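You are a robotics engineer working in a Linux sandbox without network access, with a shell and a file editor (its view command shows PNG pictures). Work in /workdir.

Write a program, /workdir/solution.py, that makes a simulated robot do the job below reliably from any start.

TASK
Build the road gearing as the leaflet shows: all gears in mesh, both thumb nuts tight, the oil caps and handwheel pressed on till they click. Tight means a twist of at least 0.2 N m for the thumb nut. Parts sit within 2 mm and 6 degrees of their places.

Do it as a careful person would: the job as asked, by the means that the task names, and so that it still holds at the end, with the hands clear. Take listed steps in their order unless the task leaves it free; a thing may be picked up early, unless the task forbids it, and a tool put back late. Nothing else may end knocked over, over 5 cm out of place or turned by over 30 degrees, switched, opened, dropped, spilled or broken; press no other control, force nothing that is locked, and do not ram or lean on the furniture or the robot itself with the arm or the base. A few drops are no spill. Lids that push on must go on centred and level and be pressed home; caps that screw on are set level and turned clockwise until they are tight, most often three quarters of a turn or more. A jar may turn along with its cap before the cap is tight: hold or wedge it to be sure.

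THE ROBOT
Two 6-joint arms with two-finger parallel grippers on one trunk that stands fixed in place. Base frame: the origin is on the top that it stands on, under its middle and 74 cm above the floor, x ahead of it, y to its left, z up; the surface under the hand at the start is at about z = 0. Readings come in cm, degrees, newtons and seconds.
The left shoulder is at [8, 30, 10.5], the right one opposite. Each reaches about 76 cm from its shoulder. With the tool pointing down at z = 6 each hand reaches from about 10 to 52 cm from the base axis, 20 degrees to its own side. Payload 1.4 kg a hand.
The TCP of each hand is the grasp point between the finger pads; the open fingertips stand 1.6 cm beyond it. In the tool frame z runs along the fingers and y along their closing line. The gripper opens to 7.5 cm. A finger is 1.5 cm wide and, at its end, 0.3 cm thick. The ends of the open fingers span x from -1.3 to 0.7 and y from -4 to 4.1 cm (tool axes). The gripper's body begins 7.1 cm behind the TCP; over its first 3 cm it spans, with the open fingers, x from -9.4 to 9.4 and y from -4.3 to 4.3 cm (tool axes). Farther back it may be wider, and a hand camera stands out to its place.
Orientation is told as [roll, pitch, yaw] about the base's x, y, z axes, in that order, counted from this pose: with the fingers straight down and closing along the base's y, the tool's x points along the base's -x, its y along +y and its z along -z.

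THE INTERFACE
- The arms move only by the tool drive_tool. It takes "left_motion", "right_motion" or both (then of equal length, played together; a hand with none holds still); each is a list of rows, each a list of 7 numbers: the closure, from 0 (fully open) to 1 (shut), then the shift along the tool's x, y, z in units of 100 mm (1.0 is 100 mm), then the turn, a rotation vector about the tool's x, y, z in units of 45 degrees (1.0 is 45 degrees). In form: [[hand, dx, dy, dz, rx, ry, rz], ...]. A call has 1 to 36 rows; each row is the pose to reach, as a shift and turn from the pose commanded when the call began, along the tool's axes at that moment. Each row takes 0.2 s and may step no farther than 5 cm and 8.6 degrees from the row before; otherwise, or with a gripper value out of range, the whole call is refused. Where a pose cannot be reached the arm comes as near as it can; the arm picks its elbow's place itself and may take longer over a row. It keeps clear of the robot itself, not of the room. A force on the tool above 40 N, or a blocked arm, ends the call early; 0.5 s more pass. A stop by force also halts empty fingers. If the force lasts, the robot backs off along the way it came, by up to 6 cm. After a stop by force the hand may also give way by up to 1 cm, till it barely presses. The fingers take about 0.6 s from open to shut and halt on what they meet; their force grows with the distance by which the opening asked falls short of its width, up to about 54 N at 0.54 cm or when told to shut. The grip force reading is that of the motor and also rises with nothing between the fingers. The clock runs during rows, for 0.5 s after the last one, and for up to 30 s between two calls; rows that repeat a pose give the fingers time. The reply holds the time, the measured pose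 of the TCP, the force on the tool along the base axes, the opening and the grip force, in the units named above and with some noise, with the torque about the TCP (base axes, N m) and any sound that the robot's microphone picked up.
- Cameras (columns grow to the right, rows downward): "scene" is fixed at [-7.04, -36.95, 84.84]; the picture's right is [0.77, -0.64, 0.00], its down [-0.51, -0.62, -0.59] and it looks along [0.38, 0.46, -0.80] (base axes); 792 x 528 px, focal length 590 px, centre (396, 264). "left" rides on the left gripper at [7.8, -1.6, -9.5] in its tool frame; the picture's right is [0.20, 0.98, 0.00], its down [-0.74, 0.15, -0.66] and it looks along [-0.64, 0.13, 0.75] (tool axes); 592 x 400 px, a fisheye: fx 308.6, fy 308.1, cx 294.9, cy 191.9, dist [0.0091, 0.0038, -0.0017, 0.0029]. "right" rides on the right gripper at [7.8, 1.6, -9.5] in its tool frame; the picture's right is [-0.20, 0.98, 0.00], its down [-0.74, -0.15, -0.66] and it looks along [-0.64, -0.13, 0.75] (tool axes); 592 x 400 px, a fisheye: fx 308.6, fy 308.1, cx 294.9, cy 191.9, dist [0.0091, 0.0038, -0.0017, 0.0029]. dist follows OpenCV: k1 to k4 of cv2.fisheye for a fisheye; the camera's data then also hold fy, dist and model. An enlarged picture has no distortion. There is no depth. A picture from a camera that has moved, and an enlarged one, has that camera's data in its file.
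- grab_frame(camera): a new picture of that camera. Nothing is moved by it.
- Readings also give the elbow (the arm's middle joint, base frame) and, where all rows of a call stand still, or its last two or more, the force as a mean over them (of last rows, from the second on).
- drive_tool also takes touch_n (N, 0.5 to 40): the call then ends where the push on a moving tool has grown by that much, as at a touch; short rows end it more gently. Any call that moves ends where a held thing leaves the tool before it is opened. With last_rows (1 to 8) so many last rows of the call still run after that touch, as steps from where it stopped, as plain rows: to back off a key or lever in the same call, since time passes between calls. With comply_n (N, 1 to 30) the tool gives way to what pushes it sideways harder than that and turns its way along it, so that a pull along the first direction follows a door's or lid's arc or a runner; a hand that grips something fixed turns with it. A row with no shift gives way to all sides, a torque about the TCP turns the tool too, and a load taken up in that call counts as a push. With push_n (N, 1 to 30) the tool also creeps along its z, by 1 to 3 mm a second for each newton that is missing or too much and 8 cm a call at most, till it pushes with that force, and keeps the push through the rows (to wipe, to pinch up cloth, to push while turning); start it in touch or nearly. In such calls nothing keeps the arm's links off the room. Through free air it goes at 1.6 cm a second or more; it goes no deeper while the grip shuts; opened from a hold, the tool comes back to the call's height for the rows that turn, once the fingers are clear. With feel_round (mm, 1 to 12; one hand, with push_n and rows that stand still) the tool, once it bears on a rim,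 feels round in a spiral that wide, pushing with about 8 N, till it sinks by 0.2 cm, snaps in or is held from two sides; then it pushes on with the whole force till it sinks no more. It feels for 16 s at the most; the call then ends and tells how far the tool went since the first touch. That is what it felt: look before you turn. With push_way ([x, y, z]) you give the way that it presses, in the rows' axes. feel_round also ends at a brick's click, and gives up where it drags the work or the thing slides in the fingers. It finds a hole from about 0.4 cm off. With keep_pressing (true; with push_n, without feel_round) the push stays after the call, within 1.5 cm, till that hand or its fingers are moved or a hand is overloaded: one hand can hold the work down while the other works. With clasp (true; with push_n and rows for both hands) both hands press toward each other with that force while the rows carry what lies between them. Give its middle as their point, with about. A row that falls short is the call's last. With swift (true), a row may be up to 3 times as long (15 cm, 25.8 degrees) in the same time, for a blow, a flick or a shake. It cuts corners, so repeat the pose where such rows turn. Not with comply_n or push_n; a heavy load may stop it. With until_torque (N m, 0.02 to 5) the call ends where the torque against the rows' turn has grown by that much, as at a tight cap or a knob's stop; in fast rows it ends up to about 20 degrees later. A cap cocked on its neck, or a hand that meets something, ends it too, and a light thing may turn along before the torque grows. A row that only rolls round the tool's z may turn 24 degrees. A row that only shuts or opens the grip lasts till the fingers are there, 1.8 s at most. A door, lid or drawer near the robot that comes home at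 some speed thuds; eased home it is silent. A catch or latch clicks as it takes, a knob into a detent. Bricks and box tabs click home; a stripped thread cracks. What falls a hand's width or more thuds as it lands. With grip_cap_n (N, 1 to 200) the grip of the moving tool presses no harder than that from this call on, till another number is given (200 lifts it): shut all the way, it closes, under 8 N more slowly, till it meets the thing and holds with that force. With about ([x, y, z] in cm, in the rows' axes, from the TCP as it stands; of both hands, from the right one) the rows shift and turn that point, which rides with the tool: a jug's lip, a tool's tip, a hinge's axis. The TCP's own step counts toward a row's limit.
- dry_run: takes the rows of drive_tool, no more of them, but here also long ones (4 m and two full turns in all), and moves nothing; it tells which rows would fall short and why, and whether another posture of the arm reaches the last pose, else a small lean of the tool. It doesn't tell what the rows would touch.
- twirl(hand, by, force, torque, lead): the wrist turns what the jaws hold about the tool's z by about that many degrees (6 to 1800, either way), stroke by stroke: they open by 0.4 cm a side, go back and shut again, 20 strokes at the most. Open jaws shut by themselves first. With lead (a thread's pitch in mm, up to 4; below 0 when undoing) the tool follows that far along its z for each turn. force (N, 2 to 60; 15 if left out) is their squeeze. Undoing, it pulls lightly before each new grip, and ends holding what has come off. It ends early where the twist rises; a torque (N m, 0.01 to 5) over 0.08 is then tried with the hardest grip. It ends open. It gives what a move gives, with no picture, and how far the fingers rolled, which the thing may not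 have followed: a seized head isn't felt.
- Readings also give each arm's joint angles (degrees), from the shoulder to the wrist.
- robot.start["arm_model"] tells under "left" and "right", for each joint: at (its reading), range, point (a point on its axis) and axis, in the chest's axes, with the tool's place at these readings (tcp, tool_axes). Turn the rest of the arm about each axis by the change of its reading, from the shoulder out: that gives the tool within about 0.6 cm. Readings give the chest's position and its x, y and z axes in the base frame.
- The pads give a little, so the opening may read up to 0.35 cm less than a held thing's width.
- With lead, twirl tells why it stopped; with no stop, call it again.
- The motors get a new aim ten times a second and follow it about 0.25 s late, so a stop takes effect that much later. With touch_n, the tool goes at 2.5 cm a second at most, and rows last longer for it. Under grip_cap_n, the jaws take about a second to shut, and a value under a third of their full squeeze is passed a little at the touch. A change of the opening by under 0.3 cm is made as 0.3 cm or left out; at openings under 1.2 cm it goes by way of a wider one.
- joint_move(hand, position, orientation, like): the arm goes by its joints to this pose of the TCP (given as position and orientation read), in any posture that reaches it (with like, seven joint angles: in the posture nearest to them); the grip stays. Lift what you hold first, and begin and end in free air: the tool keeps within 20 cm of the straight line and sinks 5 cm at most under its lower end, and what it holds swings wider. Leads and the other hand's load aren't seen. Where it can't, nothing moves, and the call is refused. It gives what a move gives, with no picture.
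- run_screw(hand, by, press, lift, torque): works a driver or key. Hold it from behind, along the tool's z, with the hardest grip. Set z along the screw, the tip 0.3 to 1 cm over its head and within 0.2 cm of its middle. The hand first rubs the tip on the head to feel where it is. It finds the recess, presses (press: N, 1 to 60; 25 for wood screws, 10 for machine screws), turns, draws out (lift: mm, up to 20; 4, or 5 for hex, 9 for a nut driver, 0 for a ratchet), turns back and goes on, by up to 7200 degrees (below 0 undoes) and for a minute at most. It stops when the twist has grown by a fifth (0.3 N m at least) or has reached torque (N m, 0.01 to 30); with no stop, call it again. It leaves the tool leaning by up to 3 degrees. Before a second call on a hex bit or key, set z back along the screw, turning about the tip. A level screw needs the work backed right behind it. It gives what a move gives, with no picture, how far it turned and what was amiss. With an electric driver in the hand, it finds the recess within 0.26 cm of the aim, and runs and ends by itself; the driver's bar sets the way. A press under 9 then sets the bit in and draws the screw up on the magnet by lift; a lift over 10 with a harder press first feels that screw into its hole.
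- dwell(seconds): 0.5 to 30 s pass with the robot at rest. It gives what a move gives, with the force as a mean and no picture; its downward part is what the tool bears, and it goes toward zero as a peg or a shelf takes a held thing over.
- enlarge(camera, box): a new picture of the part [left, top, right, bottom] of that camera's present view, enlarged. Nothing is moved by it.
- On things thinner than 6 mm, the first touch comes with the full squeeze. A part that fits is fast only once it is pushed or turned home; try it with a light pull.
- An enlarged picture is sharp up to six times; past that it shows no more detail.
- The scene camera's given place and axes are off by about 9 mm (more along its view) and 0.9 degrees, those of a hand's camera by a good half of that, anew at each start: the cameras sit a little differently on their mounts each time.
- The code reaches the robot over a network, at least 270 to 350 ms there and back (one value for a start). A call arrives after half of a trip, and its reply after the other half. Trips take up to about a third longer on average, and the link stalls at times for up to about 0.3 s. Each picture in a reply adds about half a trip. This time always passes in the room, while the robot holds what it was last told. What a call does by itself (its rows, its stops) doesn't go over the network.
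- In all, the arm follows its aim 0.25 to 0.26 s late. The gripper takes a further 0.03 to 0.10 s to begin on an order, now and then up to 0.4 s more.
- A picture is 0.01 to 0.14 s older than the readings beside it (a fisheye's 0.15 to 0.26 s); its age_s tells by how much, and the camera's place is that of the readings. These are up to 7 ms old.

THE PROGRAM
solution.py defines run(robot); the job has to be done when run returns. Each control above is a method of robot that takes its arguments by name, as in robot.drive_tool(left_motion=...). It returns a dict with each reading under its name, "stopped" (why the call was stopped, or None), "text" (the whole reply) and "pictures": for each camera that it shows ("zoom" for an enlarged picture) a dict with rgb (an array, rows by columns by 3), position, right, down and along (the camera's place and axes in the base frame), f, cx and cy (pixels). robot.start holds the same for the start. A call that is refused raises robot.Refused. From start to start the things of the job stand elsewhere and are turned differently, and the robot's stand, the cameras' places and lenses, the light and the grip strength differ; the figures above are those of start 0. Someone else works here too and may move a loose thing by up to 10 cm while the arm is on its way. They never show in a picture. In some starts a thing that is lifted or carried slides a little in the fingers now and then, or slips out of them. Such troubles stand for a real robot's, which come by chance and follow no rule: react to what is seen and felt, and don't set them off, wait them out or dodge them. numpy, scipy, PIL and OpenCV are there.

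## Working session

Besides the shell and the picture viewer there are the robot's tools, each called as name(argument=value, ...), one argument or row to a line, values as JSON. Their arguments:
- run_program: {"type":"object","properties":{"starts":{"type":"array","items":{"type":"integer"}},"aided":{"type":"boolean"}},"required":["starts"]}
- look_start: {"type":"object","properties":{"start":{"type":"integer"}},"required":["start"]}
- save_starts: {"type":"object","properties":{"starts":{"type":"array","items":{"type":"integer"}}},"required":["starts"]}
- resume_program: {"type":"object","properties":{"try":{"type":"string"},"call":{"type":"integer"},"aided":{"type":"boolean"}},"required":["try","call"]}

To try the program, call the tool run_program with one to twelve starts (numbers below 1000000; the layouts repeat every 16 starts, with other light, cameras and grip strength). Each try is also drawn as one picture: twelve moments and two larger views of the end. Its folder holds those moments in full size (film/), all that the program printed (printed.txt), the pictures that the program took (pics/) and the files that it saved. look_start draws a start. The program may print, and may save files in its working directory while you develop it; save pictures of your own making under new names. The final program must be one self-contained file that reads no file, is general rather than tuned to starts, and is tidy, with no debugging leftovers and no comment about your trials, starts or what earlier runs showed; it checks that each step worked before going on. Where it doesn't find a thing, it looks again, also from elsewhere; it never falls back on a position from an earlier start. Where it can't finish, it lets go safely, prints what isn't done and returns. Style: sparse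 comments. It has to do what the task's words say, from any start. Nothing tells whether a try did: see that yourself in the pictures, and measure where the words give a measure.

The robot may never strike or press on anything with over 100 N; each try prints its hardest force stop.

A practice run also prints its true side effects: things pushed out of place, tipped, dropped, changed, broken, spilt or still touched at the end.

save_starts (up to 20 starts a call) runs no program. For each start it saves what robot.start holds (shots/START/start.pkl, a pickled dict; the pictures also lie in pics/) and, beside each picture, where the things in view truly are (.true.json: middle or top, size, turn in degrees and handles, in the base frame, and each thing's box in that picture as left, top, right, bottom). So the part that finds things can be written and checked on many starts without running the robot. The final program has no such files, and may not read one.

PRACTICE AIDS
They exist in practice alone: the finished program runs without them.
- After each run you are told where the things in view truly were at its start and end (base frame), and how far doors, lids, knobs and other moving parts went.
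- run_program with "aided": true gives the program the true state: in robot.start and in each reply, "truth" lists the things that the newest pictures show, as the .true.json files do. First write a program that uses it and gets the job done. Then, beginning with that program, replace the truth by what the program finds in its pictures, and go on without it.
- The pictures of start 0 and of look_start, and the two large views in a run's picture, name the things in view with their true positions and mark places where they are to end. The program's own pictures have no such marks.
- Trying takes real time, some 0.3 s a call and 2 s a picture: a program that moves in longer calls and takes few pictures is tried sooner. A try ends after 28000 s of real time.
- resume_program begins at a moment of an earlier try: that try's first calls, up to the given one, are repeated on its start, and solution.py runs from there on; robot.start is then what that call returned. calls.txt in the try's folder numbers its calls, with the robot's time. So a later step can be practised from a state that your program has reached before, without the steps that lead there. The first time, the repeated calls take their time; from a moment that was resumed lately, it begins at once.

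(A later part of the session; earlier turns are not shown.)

```bash
cd /workdir && sed -n 1,380p src/60_hands.py
```

```text
# ---------------------------------------------------------------- moving about and looking

class Lookout(Bench):
    """Moves the arms clear of all things, and looks with their cameras."""

    def other(self, arm):
        return self.arms[arm is self.arms[0]]

    def stance(self, arm, swing=48, bends=(-12, 78, 62)):
        return np.array([np.sign(arm.root[1, 3]) * swing, *bends, 0, 0]) * DEG

    def park(self, arm):
        if np.abs(arm.q - self.stance(arm)).max() > 3 * DEG:
            self.go(arm, self.stance(arm), make_way=False)

    def go(self, arm, q, margin=1.3, make_way=True):
        other = self.other(arm)
        if make_way:
            self.park(other)
        stops = find_route(arm, q, self.solid() + arm_solid(other).widened(1.2), margin)
        arm.shunned.append(q)
        if stops is None:
            raise Trouble(f'there is no clear way for the {arm.name} arm')
        arm.travel(stops, 3.0 if arm.load else 4.0)
        arm.shunned.pop()

    @contextlib.contextmanager
    def arms_aside(self, rank=0):
        """Swings the parked arms to where they hide least from the scene camera, or to a stance of that rank."""
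        view = View(self.robot.start['pictures']['scene'])
        uv = view.project(grid(np.arange(2, 58, 2), np.arange(-46, 48, 2), [1]))
        for arm in self.arms:
            stances = [self.stance(arm, swing, bends) for bends in ((-12, 78, 62), (12, 52, 65)) for swing in (48, 22, 70, 90, 115)]
            hidden = [view.sample(uv, view.cover(arm_solid(arm, q).at(inv(arm.station))))[view.inside(uv)].mean() for q in stances]
            arm.travel([stances[np.argsort(hidden + 0.003 * np.arange(len(stances)))[rank]]])
        try:
            yield
        finally:
            for arm in self.arms:
                arm.travel([self.stance(arm)])

    def survey(self):
        """Gets to know the bench and the arms."""
        for arm in self.arms:
            arm.travel([arm.inverse(tool_pose(arm.T[:3, 3] + [-8, 0, 3], 0, -5 * DEG)), self.stance(arm)])
        for rank in (0, 2, 4, 6, 8, 1, 3):
            with self.arms_aside(rank):
                if self.find_station():
                    self.find_leaflet()
                    self.explore(self.scene_view(), self.scene_view)
                    break
        else:
            raise Trouble('the bed is not to be seen')
        self.set_fence(PINION.height)
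        for arm in self.arms:
            self.calibrate(arm)
        self.mind_each_other()
        for _ in range(3):
            if self.block is None:
                self.search(AXLE)
        self.look_round()
        self.set_fence(PINION.height)
        spots, doubtful = self.patches(['yellow', 'bright', 'grey', 'red']), self.surplus()
        self.parts = [p for p in self.parts if p not in doubtful]
        for target in itertools.takewhile(lambda _: self.missing(), itertools.chain([p.centre for p in doubtful], self.blind_spots())):
            self.explore_at(target)
        self.oddities = [P for P in spots if self.things().distance(P) > 1.5]
        self.set_fence()

    def mind_each_other(self):
        for arm, other in (self.arms, self.arms[::-1]):
            arm.beside = arm_solid(other, self.stance(other)).widened(1.5)

    def set_fence(self, height=0.0):
        """Keeps the arms over the area that the job's own things take up, and above that height."""
        station = self.arms[0].station
        P = apply(inv(station), [np.zeros(3), *(p.centre for p in self.parts)])
        far, left, right = max(P[:, 0].max() + 10, 66), max(P[:, 1].max() + 10, 55), min(P[:, 1].min() - 10, -55)
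        walls = [slab([far + 20, 0, 40], [20, 150, 40]), slab([40, left + 20, 11], [60, 20, 11]), slab([40, right - 20, 11], [60, 20, 11])]
        self.fence = Solid(walls + ([slab([40, 0, 0], [40, 60, height])] if height else [])).at(station)

    def calibrate(self, arm):
        """Looks at the bed from several postures to learn where the hand truly is."""
        s = scatter(4000)
        poses = tool_pose(s[:, :3] * [10.5, 22, 3.2] + [-2.5, 0, 16.7], s[:, 3] * np.pi, s[:, 4] * 35 * DEG)
        uv = arm.first.pixels(apply(inv(poses @ arm.mount()), grid([-4, 4], [-14, 0, 14], [PLATE[2]])))
        Q = arm.inverse(poses[(arm.first.inside(uv, 15) & (uv[..., 1] < 0.58 * arm.first.h)).sum(1) >= 5])
        Q = Q[arm.slack(Q) > 3 * DEG]
        Q = Q[(room(arm, Q, self.solid(), FULL_GAP) > 2.5) & (self_room(arm, Q, FULL_GAP) > 3)]
        tried, views = [], []
        while len(arm.sightings) < 7 and len(tried) < min(14, len(Q)):
            novelty = np.min([norm(Q - q) for q in tried], 0) if tried else -norm(Q - np.median(Q, 0))
            tried.append(Q[novelty.argmax()])
            with contextlib.suppress(Trouble):
                self.go(arm, tried[-1], 3.0)
                views.append(arm.picture())
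                arm.localise(views[-1])
                note('calibrate', views[-1])
        if len(arm.sightings) < 3:
            raise Trouble(f'the {arm.name} hand could not make out the bed')
        arm.sight_fingers(views)
        arm.calibrate()
        log('calibrated', arm.name, len(tried), arm.mount_seen is not None, arm.error[:6] / DEG, arm.error[6:9], arm.error[12:])

    def stand_over(self, target, distance, shun=()):
        """Brings a hand's camera to look down on the target; with shun, aslant and from elsewhere than these places."""
        A = grid(around(24), np.arange(-45, 46, 15) * DEG, np.arange(-30, 31, 15) * DEG, [1, 1.35])
        R, options = spin(EZ, A[:, 0]) @ spin(EY, A[:, 1]) @ spin(EX, A[:, 2]) @ DOWN, []
        for arm in self.arms:
            poses = pose(R, target) @ pose(p=-apply(arm.mount(), distance * A[:, 3:] * unit([0, -0.3, 1])))
            eye, Q = apply(poses, arm.mount()[:3, 3]), arm.inverse(poses)
            cost = reach_costs(arm, poses, self.solid().widened(1.0), np.full(len(R), FULL_GAP), (0.0, -1.0)) + 2 * A[:, 3]
            cost += 8 * (1 - unit(eye - target)[:, 2]) + 0.4 * np.abs(Q - arm.q).max(1) + 0.5 * (arm is not self.active())
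            for place in shun:
                cost += 5 * (norm(eye - place) < 0.5 * distance) + 4 * (unit(eye - target)[:, 2] > 0.96) / len(shun)
            options += [(cost[k], arm, Q[k]) for k in np.argsort(cost)[:4] if cost[k] < np.inf]
        for _, arm, q in sorted(options, key=lambda o: o[0]):
            with contextlib.suppress(Trouble):
                arm.opening = FULL_GAP
                self.go(arm, q)
                return arm
        raise Trouble('no hand can look there')

    def active(self):
        return max(self.arms, key=lambda arm: np.abs(arm.q - self.stance(arm)).max())

    def explore_at(self, target):
        """Explores the table round the target with a hand's camera."""
        def masked(view):
            if view is not None:
                limbs = Solid(arm_solid(arm).slabs[:2])
                view.hidden = view.cover(limbs + arm_solid(self.other(arm)) + sum(map(stand_solid, self.arms), Solid([])), 4)
                return arm.shade(view)
        with contextlib.suppress(Trouble):
            arm = self.stand_over(target, 25)
            view = masked(arm.picture())
            note('explore', view)
            self.explore(view, lambda X, margin: masked(arm.zoom(X.mean(0), norm(X - X.mean(0)).max() + margin)))

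    def blind_spots(self, near=None):
        """One by one, places where the table has still not been seen bare."""
        P = self.cells
        weight = self.in_range(P) * np.exp(-(norm(P) / 35) ** 2 if near is None else -norm(P - near) / 12)
        for _ in range(14):
            known = self.furniture + self.things() + sum(map(stand_solid, self.arms), Solid([]))
            unseen = swell(~self.bare & (known.distance(P + 0.2 * EZ, 1.0) > 0.3), -2) * weight
            hope = cv2.GaussianBlur(np.float32(np.sqrt(cv2.GaussianBlur(unseen, (0, 0), 6))), (0, 0), 8) * (unseen > 0)
            if hope.max() <= 0:
                return
            target = P.reshape(-1, 3)[hope.argmax()]
            weight = weight * np.where(norm(P - target) < 6, 0.02, 1)
            log('sweep', target, [kind.name for kind in self.missing()])
            yield target

    def look_round(self):
        """Explores the whole table anew with the scene camera."""
        for arm in self.arms:
            self.park(arm)
        self.bare = None
        with self.arms_aside():
            self.explore(self.scene_view(), self.scene_view)

    def patches(self, colours):
        """The places where the last chart shows these colours."""
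        return [self.landing(self.charted.view.T[:3, 3], (X.min(0) + X.max(0)) / 2) for X in self.charted.blobs(colours)]

    def search(self, kind):
        """Looks for a kind of part that is not where it was thought to be, first round that place."""
        near, budget = self.last_seen.get(kind), 10
        for target in itertools.chain([] if near is None else [near], [None], self.blind_spots(near)):
            known, self.charted = list(self.parts), None
            if target is None:
                self.look_round()
            else:
                self.explore_at(target)
            doubtful = [p for p in self.parts if p not in known or p in self.surplus()]
            for spot in itertools.islice(self.suspects(kind, doubtful, near), min(budget, 6 if target is None else 2)):
                budget -= 1
                if self.examine(kind, spot, [p for p in doubtful if norm(p.centre - spot) < 4]):
                    return
            if kind not in self.missing():
                return

    def suspects(self, kind, doubtful, near):
        """One by one, the places not yet examined where a part may lie that was last seen near, or never."""
        if self.block is None or self.charted is None:
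            return
        spots = self.patches(kind.colours + ['bright'] * (kind not in (WHEEL, BRIDGE)))
        if near is None or kind is BRIDGE:
            spots.sort(key=lambda P: norm(P) + 30 * (self.furniture.distance(P) < 1))
        else:
            spots += [self.landing(P + 30 * EZ, P) for P in [near, *grid([0], [-10, 0, 10], [0])][:1 if self.charted.view.arm else 4]]
            spots.sort(key=lambda P: norm((P - near)[:2]) + 30 * any(norm(P - old) < 2 for old in self.oddities))
        alike = sorted((p for p in doubtful if set(p.kind.colours) & set(kind.colours)), key=lambda p: p.kind is not kind)
        for spot in [p.centre for p in alike] + spots:
            if all(norm(spot - P) > 3.5 for P in self.combed.setdefault(kind, [])):
                self.combed[kind].append(spot)
                yield spot

    def examine(self, kind, target, guesses):
        """Looks for a part round the target from three sides. If it is there, however it lies, it replaces the guesses."""
        views = []
        for _ in range(3):
            with contextlib.suppress(Trouble):
                arm = self.stand_over(target, min(16 + kind.extent, 26), [view.T[:3, 3] for view in views])
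                self.sight(arm)
                views.append(arm.shade(self.close_view(arm, kind, pose(p=target - kind.middle), 5)))
        known, self.parts = self.parts, [p for p in self.parts if p not in guesses]
        hunt = Hunt(self, views, kind, target, 5, self.homes.get(kind, ()))
        found = hunt.findings([p.T for p in guesses if p.kind is kind]) if views else []
        merit, T = found[0] if found else (0, np.eye(4))
        [note('hunt', view, kind, Fit(T, None, 0, 0, merit)) for view in views]
        if merit < 0.66 or self.was_refuted(kind, T) and merit < 0.85:
            log('EXAMINE', kind.name, target, 'nothing', merit)
            self.parts = known
            return False
        T, level = hunt.settled(T)
        log('EXAMINE', kind.name, target, 'found', merit, apply(T, kind.middle), 'tilt', np.arccos(T[2, 2].clip(-1, 1)) / DEG, level)
        self.parts += [p for p in guesses if p.kind is not kind and kind.solid.at(T).distance(p.centre) > 0.7]
        self.parts.append(Part(kind, T, sure=True, tumbled=not level))
        self.combed[kind] = []
        return True

    def sight(self, arm):
        """Corrects the arm's pose by the bed, and by the bridge too once that is mounted."""
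        view = arm.shade(arm.picture())
        bridge, hand = next((p for p in self.parts if p.kind is BRIDGE and p.seat), None), view.hidden
        if bridge:
            view.hidden = hand | view.cover(self.things(), 2)
        doubt = arm.localise(view) + np.diag([0.04] * 3 + [0.002] * 3) ** 2
        if bridge:
            view.hidden = hand
            fit = refine(view, bridge.T, view.T, doubt, outline_of(BRIDGE, view, self.blocker(view, bridge)), [4, 3, 2, 1.5], noise=0.7)
            log('  bridge', fit.count, fit.support)
            if fit.count > 30 and fit.support > 0.4:
                arm.seen_at(view, bridge.T @ inv(fit.T) @ view.T)
        log('  sight', arm.fix[:3, 3], rotvec(arm.fix[:3, :3]) / DEG)
        note('sight', view)

    def close_view(self, arm, kind, T, margin):
        view = arm.picture() if kind is BRIDGE else arm.zoom(apply(T, kind.middle), kind.extent + margin)
        if view is None:
            raise Trouble(f'the {kind.name} is out of view')
        return view

    def recheck(self, arm, part, unsure=False):
        """Measures a loose part from close by; one that isn't there is forgotten."""
        view = self.close_view(arm, part.kind, part.T, 2.5)
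        kinds = [part.kind] + [RIVAL[k] for k in [part.kind] if k in RIVAL and not part.sure]
        blocked = self.blocker(view, part)
        fits = [self.fit_loose(view, kind, part.T, (1.0, 0.35), blocked, unsure) for kind in kinds]
        best = int(np.argmax([fit.score - 0.03 * k for k, fit in enumerate(fits)]))
        kind, fit = kinds[best], fits[best]
        if kind is not BRIDGE and (part.tumbled or fit.score < 0.45):
            aslant = self.fit_tumbled(view, kind, part.T, blocked)
            log('  aslant', aslant.score, angle_between(aslant.T[:3, 2], part.T[:3, 2]) / DEG)
            if part.tumbled or aslant.score > max(fit.score + 0.12, 0.45):
                fit, part.tumbled = aslant, True
        T = fit.T
        note('look', view, kind, fit)
        log('  look', [fit.score for fit in fits], apply(T, kind.middle) - part.centre)
        if fit.score < (0.3 if self.was_refuted(kind, T) else kind.likely):
            self.refuted.append(Part(part.kind, part.T))
            self.forget(part)
            raise Trouble(f'the {kind.name} is not where it was')
        if not is_long(kind, T) and not part.tumbled:
            # The part rests at a known height, so it is the hand that is too high or low.
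            slip = (part.T - T)[2, 3] * EZ
            T = shifted(T, slip)
            arm.seen_at(view, shifted(view.T, slip))
        part.kind, part.T, part.sure = kind, T, part.sure or not part.tumbled
        return view

    def forget(self, part):
        self.parts.remove(part)
        self.last_seen[part.kind], self.lost = part.centre * [1, 1, 0], part.kind

    def inspect(self, part):
        """Looks at a loose part from above, where it shows how it lies."""
        if part.tumbled:
            if not self.examine(part.kind, part.centre, [part]):
                self.forget(part)
            return
        arm = self.stand_over(part.centre, 24 if part.kind is BRIDGE else 16)
        view = self.recheck(arm, part, True)
        if part.kind.extent > 3:
            part.T = touch_down(part.kind, part.T, view.T[:3, 3] - part.centre, self.ground(part))


# ---------------------------------------------------------------- taking and putting

@dataclass
class Way:
    """How an arm can hold a part at pose T: for each grasp a cost and the tool's pose."""
    arm: Arm
    T: np.ndarray
    cost: np.ndarray
    poses: np.ndarray
    spare: float


@dataclass
class Plan:
    """One grasp that takes a part from the pose start to goal, which is a seat's or a spare place on the table."""
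    arm: Arm
    part: Part
    start: np.ndarray
    goal: np.ndarray
    width: float
    pick: np.ndarray
    place: np.ndarray
    cost: float
    hold: np.ndarray
    opening: float
    seat: Seat = None


def slanted(T):
    return T[2, 2] > -np.cos(32 * DEG)


def hover_lift(kind, T, poses, least):
    return np.maximum(apply(T, kind.skin)[:, 2].max() + 1.4 - apply(poses, TIP * EZ)[..., 2], least)


def equivalents(kind, T):
    """The same pose with the upper end on top (either, if it lies) and x in the plumb plane through the axis."""
    if kind is BRIDGE:
        return [T]
    ends = [T, T @ pose(spin(EX, np.pi), kind.height * EZ)][:1 + kind.two_ended]
    if not lies(kind, T):
        return [max(ends, key=lambda S: S[2, 2])]
    across = [unit(np.cross(EZ, S[:3, 2])) for S in ends]
    return [pose(np.stack([np.cross(y, S[:3, 2]), y, S[:3, 2]], 1), S[:3, 3]) for S, y in zip(ends, across)]


def carried_over(kind, before, after, T):
    """A tool pose moved along with a part."""
    if kind is BRIDGE:
        return after @ inv(before) @ T
    a, b = before[:3, 2], after[:3, 2]
    return pose(aligning(a, b * np.sign(a @ b)), apply(after, kind.middle)) @ pose(p=-apply(before, kind.middle)) @ T


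def way_to_hold(arm, kind, T, solid, least_lift, spare, wanted=True):
    grasps = grasps_of(kind)
    poses = T @ (np.eye(4)[None] if kind is BRIDGE else SPINS)[None] @ grasps.G[:, None]
    usable = (np.abs(poses[..., 2, 1]) < (0.55 if kind is BRIDGE else 0.16)) & (poses[..., 2, 2] < 0.1) & np.reshape(wanted, (-1, 1))
    P, costs = poses[usable], np.full(usable.shape, np.inf)
    lift = hover_lift(kind, T, P, least_lift)
    gaps = np.broadcast_to(np.minimum(grasps.width[:, None] + spare, FULL_GAP), usable.shape)[usable]
    slant = np.minimum((np.arccos(-P[:, 2, 2].clip(-1, 1)) / (35 * DEG)) ** 2, 2.5)
    costs[usable] = reach_costs(arm, P, solid, gaps, (0.0, lift, lift / 2)) + slant + 4 * np.abs(P[:, 2, 1]) * (kind is not BRIDGE)
    return Way(arm, T, costs.min(1), poses[np.arange(len(poses)), costs.argmin(1)], spare)


def odd_grasps(kind, T, spare):
    """Tool poses strewn widely over a part at T. With each: how the shut fingers hold it, the width, the opening and a cost."""
    poses, holds, widths, leeway, costs = bar_grasps(T) if kind is BRIDGE else round_grasps(kind, T)
    openings = np.minimum(np.round((widths + spare + leeway) * 5) / 5, FULL_GAP)
    for opening in np.unique(openings):
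        some, hand = np.flatnonzero(openings == opening), balls(opening)
        costs[some[(kind.solid.at(T).distance(apply(poses[some], hand[:, :3]), 4.0) - hand[:, 3]).min(1) < 0.03]] = np.inf
    return (a[costs < np.inf] for a in (poses, holds, widths, openings, costs))


def round_grasps(kind, T):
    s, level = scatter(12000), abs(T[2, 2]) < 0.15
    grips = [max(kind.drums)[1] + 0.2] if upside_down(kind, T) and not kind.wheels else kind.grips
    point = apply(T, np.resize(grips, len(s))[:, None] * EZ)
    widths = np.resize([kind.width(z) for z in grips], len(s))
    yaw, askew, endwise = s[:, 0] * np.pi, 0 * widths, (s[:, 5] > 0.5) & level & (kind.height < FULL_GAP - 0.9)
    if lies(kind, T):
        askew = s[:, 6] * 32 * DEG * (kind is CAP) * ~endwise
        yaw = heading(T[:3, 2]) + np.pi * (s[:, 0] > 0) + askew + np.pi / 2 * endwise
        point[endwise], widths[endwise] = apply(T, kind.middle), kind.height
    roll, pitch = s[:, 1] * np.where(lies(kind, T) & ~endwise, 20, 7 if kind.extent < 2 else 3) * DEG, (50 * s[:, 2] - 8) * DEG
    R = spin(EZ, yaw) @ spin(EX, roll) @ spin(EY, pitch) @ DOWN
    poses = pose(R, point) @ pose(p=-PAD - np.stack([0.3 * s[:, 3] * ~(endwise & (kind is CAP)), 0 * yaw, 0.2 + 0.2 * s[:, 4]], 1))
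    holds = inv(poses) @ pose(spin(EZ, askew), point) @ pose(p=-point) @ T
```

```bash
cd /workdir && sed -n 380,720p src/60_hands.py
```

```text
    holds = inv(poses) @ pose(spin(EZ, askew), point) @ pose(p=-point) @ T
    costs = (pitch / (35 * DEG)) ** 2 + 4 * np.abs(roll) + 2 * np.abs(askew) + endwise + np.abs(s[:, 3]) * 0.5 + 0.7 * s[:, 4]
    costs += 12 * np.abs(holds[:, 1, 2]) * ~endwise
    if upside_down(kind, T):
        costs += 25 * np.arccos(-holds[:, 2, 2].clip(-1, 1)) + 20 * np.abs(roll)
    return poses, holds, widths, 1.1 * np.abs(askew), costs


def bar_grasps(T):
    """Grasps on the bridge from all four sides: by its edges, or by its faces where no boss is in the way."""
    s = scatter(20000)
    side, y = np.floor(2 * s[:, 0] + 2), 0.5 + 8 * s[:, 1] ** 3
    by_faces, point = side % 2 == 1, y[:, None] * EY + 0.4 * EZ
    R = spin(EY, side * np.pi / 2) @ spin(EZ, np.where(s[:, 5] > 0, 1, -1) * np.pi / 2) @ spin(EY, s[:, 2] * 25 * DEG) @ DOWN
    G = pose(R, point) @ pose(p=-PAD - (0.25 + 0.25 * by_faces + 0.3 * s[:, 4])[:, None] * EZ)
    askew = s[:, 6] * np.where(by_faces, 30, 10) * DEG
    poses, hand = T @ turned(G, point, EY, askew), balls(1.1)
    costs = (np.arccos(-poses[:, 2, 2].clip(-1, 1)) / (35 * DEG)) ** 2 + np.abs(y) / 2 + 3 * np.abs(askew) + np.abs(s[:, 2]) + 0.5 * s[:, 4] * ~by_faces
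    some = np.flatnonzero(by_faces & (poses[:, 2, 2] < -0.6))
    costs[some[(BRIDGE.solid.distance(apply(G[some], hand[:, :3]), 4.0) - hand[:, 3]).min(1) < 0.1]] = np.inf
    leeway = np.abs(askew) + np.abs(poses[:, 2, 1]) + 0.4 * by_faces
    return (a[poses[:, 2, 2] < -0.6] for a in (poses, inv(G), np.where(by_faces, 0.8, 2.4), leeway, costs))


def next_postures(kind, T):
    """Sets of postures in which to lay down a part that is at T. A squat one is let go aslant, to fall the rest of a quarter turn."""
    if not lies(kind, T):
        return postures(kind)[:1]
    return postures(kind)[kind is CAP:2] + [tipped(kind, 20)] * (kind in (SHORT, TALL, NUT, WHEEL))


def cheapest(plans):
    return min(filter(None, plans), key=lambda plan: plan.cost, default=None)


def best_plan(part, takes, puts):
    """The cheapest grasp that one of the takes shares with a put of the same arm, or None."""
    grasps, plans = grasps_of(part.kind), []
    for take, put in itertools.product(takes, puts):
        cost = take.cost + put.cost + grasps.cost
        k = cost.argmin()
        if take.arm is put.arm and cost[k] < np.inf:
            plans.append(Plan(take.arm, part, take.T, put.T, grasps.width[k], take.poses[k], put.poses[k], cost[k],
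                              inv(grasps.G[k]), grasps.width[k] + take.spare + 0.1))
    return cheapest(plans)


class Hands(Lookout):
    """Takes parts, carries them and puts them down."""

    def takes(self, part, solid):
        for spare in (1.1, 0.6):
            ways = [way_to_hold(arm, part.kind, T, solid, self.way_out(part), spare)
                    for arm in self.arms for T in equivalents(part.kind, part.T)]
            ways = [way for way in ways if way.cost.min() < np.inf]
            if ways:
                break
        return ways

    def way_out(self, part):
        """How far a part must be lifted to come free."""
        on_pin = part.kind not in (AXLE, PINION) and BED.distance(part.centre * [1, 1, 0] + 3 * EZ) < (2 if part.kind is BRIDGE else 0.3)
        return max(3.0, 11.2 - part.T[2, 3]) if on_pin else 3.0

    def spare_places(self, part, sets):
        """Poses for a part on the bare table in these sets of postures, the roomy ones near the bed first."""
        kind, step = part.kind, 12
        known = self.furniture + self.things(part) + sum(map(stand_solid, self.arms), self.fence)
        P = self.cells[::step, ::step][swell(self.bare, -4 * min(kind.extent + 0.5, 4))[::step, ::step]]
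        turns = yaws(45, 360) if kind is BRIDGE else np.concatenate([poses[::max(len(poses) // 9, 1)] for poses in sets])
        poses = (pose(p=P)[:, None] @ turns).reshape(-1, 4, 4)
        space = known.distance(apply(poses, kind.skin[::3]), 5.0).min(1)
        cost = norm(poses[:, :2, 3]) / 6 - space + 2 * scatter(len(poses))[:, part.moves % 7]
        poses = list(poses[space > 2.0][np.argsort(cost[space > 2.0])])
        if kind is BRIDGE and self.rest is not None and norm(part.centre - self.rest[:3, 3] - 1.6 * EZ) > 0.6:
            rests = self.rest @ yaws(180, 360) @ pose(p=1.2 * EZ)
            poses = [T for T in rests if self.things(part).distance(apply(T, kind.skin)).min() > 0.5] + poses
        return poses

    def relay(self, part, takes, onward):
        """The best plan to put a part down elsewhere; onward tells what it costs to go on from there."""
        kind, solid, found = part.kind, self.solid(part), []
        for T in self.spare_places(part, next_postures(kind, part.T))[:500]:
            rest = onward(T if kind is BRIDGE else on_level(kind, T))
            if rest < np.inf:
                plan = best_plan(part, takes, [way_to_hold(w.arm, kind, T, solid, 3.0, 0.8, w.cost < np.inf) for w in takes])
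                if plan:
                    plan.cost = 0.5 * plan.cost + rest + 3
                    found.append(plan)
            if len(found) == 6:
                break
        return cheapest(found)

    def resting_place(self, arm, part, hold, gap, onward=lambda T: 0):
        """A spare place for a part that is held so, and the tool's pose there."""
        kind, gap, solid, found = part.kind, min(gap + 0.8, FULL_GAP), self.solid(part), []
        hand, spins = balls(gap), np.eye(4)[None] if kind is BRIDGE else yaws(5, 360)

        def options():
            for goal in self.spare_places(part, postures(kind)[:2])[:1500]:
                poses = goal @ spins @ inv(hold)
                poses = poses[(np.abs(poses[:, 2, 1]) < 0.4) & (poses[:, 2, 2] < 0.1)]
                poses = poses[(apply(poses, hand[:, :3])[..., 2] > hand[:, 3]).all(1)]
                if len(poses):
                    yield goal, poses
        for goal, poses in itertools.islice(options(), 150):
            cost = reach_costs(arm, poses, solid, np.full(len(poses), gap), (0.0, 3.5)) + 2 * poses[:, 2, 2]
            if cost.min() < np.inf:
                found.append((0.5 * cost.min() + min(onward(goal), 30) + 2 * (lies(kind, goal) != (kind is CAP)), goal, poses[cost.argmin()]))
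            if sum(f[0] < 20 for f in found) == 6:
                break
        return min(found, key=lambda f: f[0])[1:] if found else self.righting_place(arm, part, hold, gap)

    def righting_place(self, arm, part, hold, gap):
        """Where to let a part that is held so touch the table as near to upright as can be, and the tool's pose there."""
        kind, options = part.kind, []
        if kind is BRIDGE:
            A = grid([0], around(120), [0, 0.3, 0.6, 1])
            poses = pose(spin(EY, A[:, 1])) @ pose(p=-kind.middle) @ inv(hold)
            A, poses = A[poses[:, 2, 2] < -0.3], poses[poses[:, 2, 2] < -0.3]
        else:
            A = grid(around(12), np.arange(-66, 67, 3) * DEG, [0, 1, 2, 3])
            poses = pose(spin(EZ, A[:, 0]) @ spin(EY, A[:, 1]) @ DOWN) @ pose(p=-apply(hold, kind.middle))
        poses = shifted(poses, (A[:, 2:] - apply(poses @ hold, kind.skin)[..., 2].min(1, keepdims=True)) * EZ)
        tilt = np.arccos((poses @ hold)[:, 2, 2].clip(-1, 0.75 if kind is BRIDGE else 1))
        falls_back = np.maximum(tilt - (120 if kind is BRIDGE else 102 if kind.extent < 2 else 84) * DEG, 0)
        for place in [T for T in self.spare_places(part, postures(kind)[:1]) if T[2, 3] < 0.1][:60 if kind is BRIDGE else 25]:
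            there = place @ poses
            cost = 0.2 * reach_costs(arm, there, self.solid(part), np.full(len(A), gap), (0.0, 3.5)) + (tilt + 3 * falls_back) / (10 * DEG)
            cost += A[:, 2] * (4 if kind is BRIDGE else 1)
            options.append((cost.min(), there[cost.argmin()]))
        cost, T = min(options, key=lambda o: o[0], default=(np.inf, None))
        return (T @ hold, T) if cost < np.inf else (None, None)

    def rescue(self, part, give, onward=lambda T: 0, without=None):
        """A plan that takes a part from an awkward place by any grasp at all, give nearer to other things than usual."""
        kind, plans = part.kind, []
        T = equivalents(kind, part.T)[0]
        poses, holds, widths, openings, costs = odd_grasps(kind, T, 0.7 - give)
        lift, solid = hover_lift(kind, T, poses, self.way_out(part) - 1), self.solid(part, without).widened(-give)
        for arm in self.arms:
            cost = costs + 2 * reach_costs(arm, poses, solid, openings, (0.0, lift, lift / 2), give)
            for k in (k for k in np.argsort(cost)[:3] if cost[k] < np.inf):
                goal, place = self.resting_place(arm, part, holds[k], widths[k], onward)
                if goal is not None:
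                    plans.append(Plan(arm, part, T, goal, widths[k], poses[k], place, cost[k], holds[k], openings[k]))
                    break
        return cheapest(plans)

    def unblock(self, part, give):
        """A plan that moves away a loose neighbour which keeps the fingers from a part, or None."""
        def gap_to(other, T=None):
            return other.kind.solid.at(other.T if T is None else T).distance(part.centre, 12.0)
        for other in sorted((p for p in self.parts if p is not part and not p.seat and gap_to(p) < 7), key=gap_to):
            if self.takes(part, self.solid(part, other)) or self.rescue(part, give, without=other):
                def onward(T):
                    return 0 if gap_to(other, T) > 8 else np.inf
                plan = self.relay(other, self.takes(other, self.solid(other)), onward)
                if plan:
                    return plan
        return None

    def plan(self, parts, seat):
        """The next move that brings one of the parts toward the seat, or None."""
        kind, takes, puts = seat.kind, {}, {}
        wanted = np.abs(grasps_of(kind).pitch) <= 30 if kind is NUT else grasps_of(kind).pitch > -50
        for part in parts:
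            solid = self.solid(part)
            takes[part] = self.takes(part, solid)
            puts[part] = [way_to_hold(arm, kind, seat.T, solid, seat.entry - seat.z + 1.5, 0.8, wanted) for arm in self.arms]

        def onward(part, T):
            plan = best_plan(part, [way_to_hold(w.arm, kind, T, self.solid(part), 3.0, 1.1, w.cost < np.inf) for w in puts[part]], puts[part])
            return plan.cost if plan else np.inf
        best = cheapest(best_plan(part, takes[part], puts[part]) for part in parts)
        if best:
            best.seat = seat if np.allclose(best.goal, seat.T) else None
            if best.cost < 8 or best.part.moves >= 2:
                return best
        for part in sorted(filter(takes.get, parts), key=lambda p: p.moves):
            best = cheapest((best, self.relay(part, takes[part], functools.partial(onward, part))))
            if best:
                return best
        for give, part in itertools.product((0.0, 0.15, 0.3), parts):
            best = self.rescue(part, give, functools.partial(onward, part)) or self.unblock(part, give)
            if best:
                log('RESCUE', give, best.part.kind.name, 'opening', best.opening, 'width', best.width)
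                return best
        return None

    def fetch(self, plan):
        """Takes the part as planned. False if a closer look calls for a new plan."""
        arm, part, kind = plan.arm, plan.part, plan.part.kind
        lift = hover_lift(kind, part.T, plan.pick, self.way_out(part) - 1) * EZ
        while arm.slack(arm.inverse(shifted(plan.pick, lift + 0.5 * EZ))) > 3 * DEG and lift[2] < self.way_out(part):
            lift = lift + 0.5 * EZ
        arm.opening = min(plan.opening, FULL_GAP)
        self.go(arm, arm.inverse(shifted(plan.pick, lift)))
        known, tumbled = part.sure, part.tumbled
        self.recheck(arm, part)
        pick = carried_over(kind, plan.start, part.T, plan.pick)
        if part.kind is not kind or part.tumbled != tumbled or not known and norm(pick[:3, 3] - plan.pick[:3, 3]) > 0.7:
            return False
        arm.approach(shifted(pick, lift - 0.7 * EZ), PAD, 0.12, 2)
        for touch in (9, 13):
            stopped = arm.sink(pick, 1.0, touch_n=touch)
            if norm(arm.T[:3, 3] - pick[:3, 3]) < 0.18:
                break
        log('  descent', arm.T[:3, 3] - pick[:3, 3], 'F', arm.get('contact_force'))
        if stopped == UNREACHED and norm(arm.T[:3, 3] - pick[:3, 3]) > 0.3:
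            arm.shunned.append(arm.inverse(pick))
            raise Trouble(f'the {kind.name} is out of reach')
        if norm(arm.T[:3, 3] - pick[:3, 3]) < 0.5:
            arm.grip(0, 200 if kind is BRIDGE else 30)
        log('  gap', arm.gap, 'of', plan.width, 'force', arm.get('finger_force'), arm.get('contact_force'))
        if abs(arm.gap - plan.width + 0.1) > 0.38:
            arm.grip(plan.opening)
            arm.lift(lift[2])
            self.forget(part)
            raise Trouble(f'the fingers missed the {kind.name}')
        # The closing fingers centre the part between them.
        arm.load, arm.held_gap, arm.hold = part, arm.gap, inv(arm.T) @ pick @ plan.hold
        arm.hold[1, 3] -= (inv(arm.T) @ pick)[1, 3]
        if kind.wheels:
            arm.hold = arm.hold @ pose(spin(EZ, heading((inv(arm.T @ arm.hold) @ part.T)[:3, 0])))
        part.moves += 1
        self.homes.setdefault(kind, []).extend([part.T] * (not part.tumbled and not lies(kind, part.T)) + [plan.goal] * bool(plan.seat))
        arm.lift(lift[2])
        return True

    def study_hold(self, arm):
        """Measures how the load sits in the fingers, in which it may have slid or swung. False if it can't be made out."""
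        part, kind = arm.load, arm.load.kind
        view = self.close_view(arm, kind, arm.T @ arm.hold, 1.8)
        tool, blocked = view.T @ inv(arm.mount()), self.blocker(view, part)
        held, across = tool @ arm.hold, tool[:3, 1]

        def fit_from(T, swing=0.08):
            return locate(view, kind, T, [0.4, 0.1, 0.4, 0.02, swing, 0.02], [0.15, 0.06, 0.12, 0.012, 0.6 * swing, 0.012], blocked, tool[:3, :3])
        best, down = fit_from(held), unit(across[2] * across - EZ)
        slid = [shifted(held, d * down) for d in (0.7, 1.4, 2.1, -0.7)]
        swung = [turned(S, apply(tool, PAD), across, a * DEG) for S in (held, slid[0]) for a in (-13, 13, -27, 27, -42, 42)]
        for starts, swing, good in ((slid, 0.08, 0.56), (swung, 0.14, 0.46)):
            if best.score < good:
                fits = [fit_from(T, swing) for T in starts]
                fits = [fit for fit in fits if fit.score > best.score + 0.04 and kind.solid.at(fit.T).distance(apply(tool, TIP * EZ)) < 0.3]
                best = max([best, *fits], key=lambda fit: fit.score)
        note('hold', view, kind, best)
        log('  hold', best.score, 'foot', (inv(tool) @ best.T)[:3, 3] - arm.hold[:3, 3], 'turn', rotvec((inv(tool) @ best.T @ inv(arm.hold))[:3, :3]) / DEG)
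        if best.score > 0.3:
            arm.hold = inv(tool) @ best.T
        return best.score > 0.3

    def aimed(self, arm, T, like, mate=None):
        """The tool pose near like that holds the load at T; mate is the heading wanted for one of its teeth."""
        kind, held = arm.load.kind, like @ arm.hold
        if kind is BRIDGE:
            return T @ inv(arm.hold)
        R = aligning(held[:3, 2], T[:3, 2]) @ held[:3, :3]
        if mate is not None:
            R = spin(EZ, wrap(mate - heading(R[:, 0]), 2 * np.pi / kind.wheels[0][0])) @ R
        return pose(R, T[:3, 3]) @ inv(arm.hold)

    def line_up(self, arm, T, points):
        """Brings points of the tool to their places at T by sight, since the joints' play doesn't show in their readings."""
        for _ in range(4):
            arm.approach(T, points)
            self.sight(arm)
            off = apply(arm.T, points) - apply(T, points)
            log('  at', off)
            if norm(off[:, :2]).max() < (0.07 if slanted(T) else 0.1) or off[:, 2].max() > 0.45:
                break
        return off[:, 2].max() < 0.45

    def lower(self, arm, T, within, touches=(7, 10, 12)):
        """Lowers the load till the tool is at T or it bears on something. Gives the height that is left."""
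        for k, touch in enumerate(touches):
            arm.sink(shifted(T, -(0.25 + 0.3 * k) * EZ), 0.35, touch_n=touch, learn=0, rest=2)
            left = ((arm.T - T) @ arm.hold)[2, 3]
            log('  lower', ((arm.T - T) @ arm.hold)[:3, 3], 'F', arm.get('contact_force'), 'M', arm.get('moment'))
            if left < within:
                break
        return left

    def wiggle(self, arm, T, radius):
        """Rubs the load round in a spiral, turning it to and fro, while the tool aims at T."""
        a, held, pace = np.linspace(0, 1, 90), T @ arm.hold, 0.25
        size = radius * np.sin(np.pi * a) ** 0.5
        poses = turned(T, held[:3, 3], EZ, size * np.sin(6 * np.pi * a) / max(arm.load.kind.extent, 3))
        if arm.load.kind is BRIDGE:
            # It swings about the pinion shaft, which enters it first, and is rocked and bobbed so as not to jam.
            poses = turned(T, apply(held, BUSH_Y[0] * EY), EZ, size * np.sin(6 * np.pi * a) / 8)
            poses = turned(poses, apply(held, BRIDGE.middle), EY, 3 * DEG * np.sin(8 * np.pi * a))
            poses, pace = shifted(poses, 0.4 * np.sin(14 * np.pi * a)[:, None] * EZ), 0.45
        arm.trace(np.concatenate([[arm.T], shifted(poses, size[:, None] * ring(4 * np.pi * a))]), pace, learn=0)

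    def rise(self, arm):
        """Lifts the hand and its load straight up till they are clear."""
        poses = shifted(arm.T, np.arange(0, 10, 0.5)[:, None] * EZ)
        Q = arm.inverse(poses @ inv(arm.fix))
        Q = Q[np.cumprod(arm.slack(Q) > DEG) > 0]
        best = np.minimum(room(arm, Q, self.solid(), arm.gap, True), 1.0).argmax() if len(Q) else 0
        if best:
            arm.lift(0.5 * best)

    def open_wide(self, arm):
        solid = self.solid()
        arm.grip(next((gap for gap in (FULL_GAP, 6.0, 4.5) if room(arm, arm.q[None], solid, gap)[0] > 0.3), arm.opening))

    def let_go(self, arm, T, lift=3.0):
        """Opens the fingers from the load, which is taken to stay at T, and lifts them clear."""
        part, arm.load = arm.load, None
        part.T = T
        arm.command = arm.command @ twist(0.6 * untwist(inv(arm.command) @ arm.reading()))
        arm.drive([arm.command] * 2)
        arm.grip(arm.gap + 1.0)
        if abs(arm.T[2, 1]) > 0.42:
            # One finger is under the part.
            arm.move(arm.T @ pose(p=-2.5 * EZ), pace=0.4, learn=0)
        arm.lift(hover_lift(part.kind, T, arm.T, lift))

    def set_down(self, arm, goal, like):
        part = arm.load
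        self.go(arm, arm.inverse(shifted(like, hover_lift(part.kind, goal, like, 3.0) * EZ)))
        self.study_hold(arm)
        T = self.aimed(arm, goal, like)
        arm.approach(shifted(T, 0.9 * EZ), PAD, 0.2, 2)
        self.lower(arm, T, 0.05, (5, 7))
        part.sure, part.tumbled = False, may_topple(part.kind, goal)
        self.let_go(arm, shifted(goal, ((arm.T - T) @ arm.hold)[:3, 3] * [1, 1, 0]))

    def put_away(self, arm):
        """Frees a hand of its load on some spare place."""
        goal, place = self.resting_place(arm, arm.load, arm.hold, arm.gap)
        if goal is None:
            raise Trouble(f'there is no place for the {arm.load.kind.name}')
        self.set_down(arm, goal, place)
```

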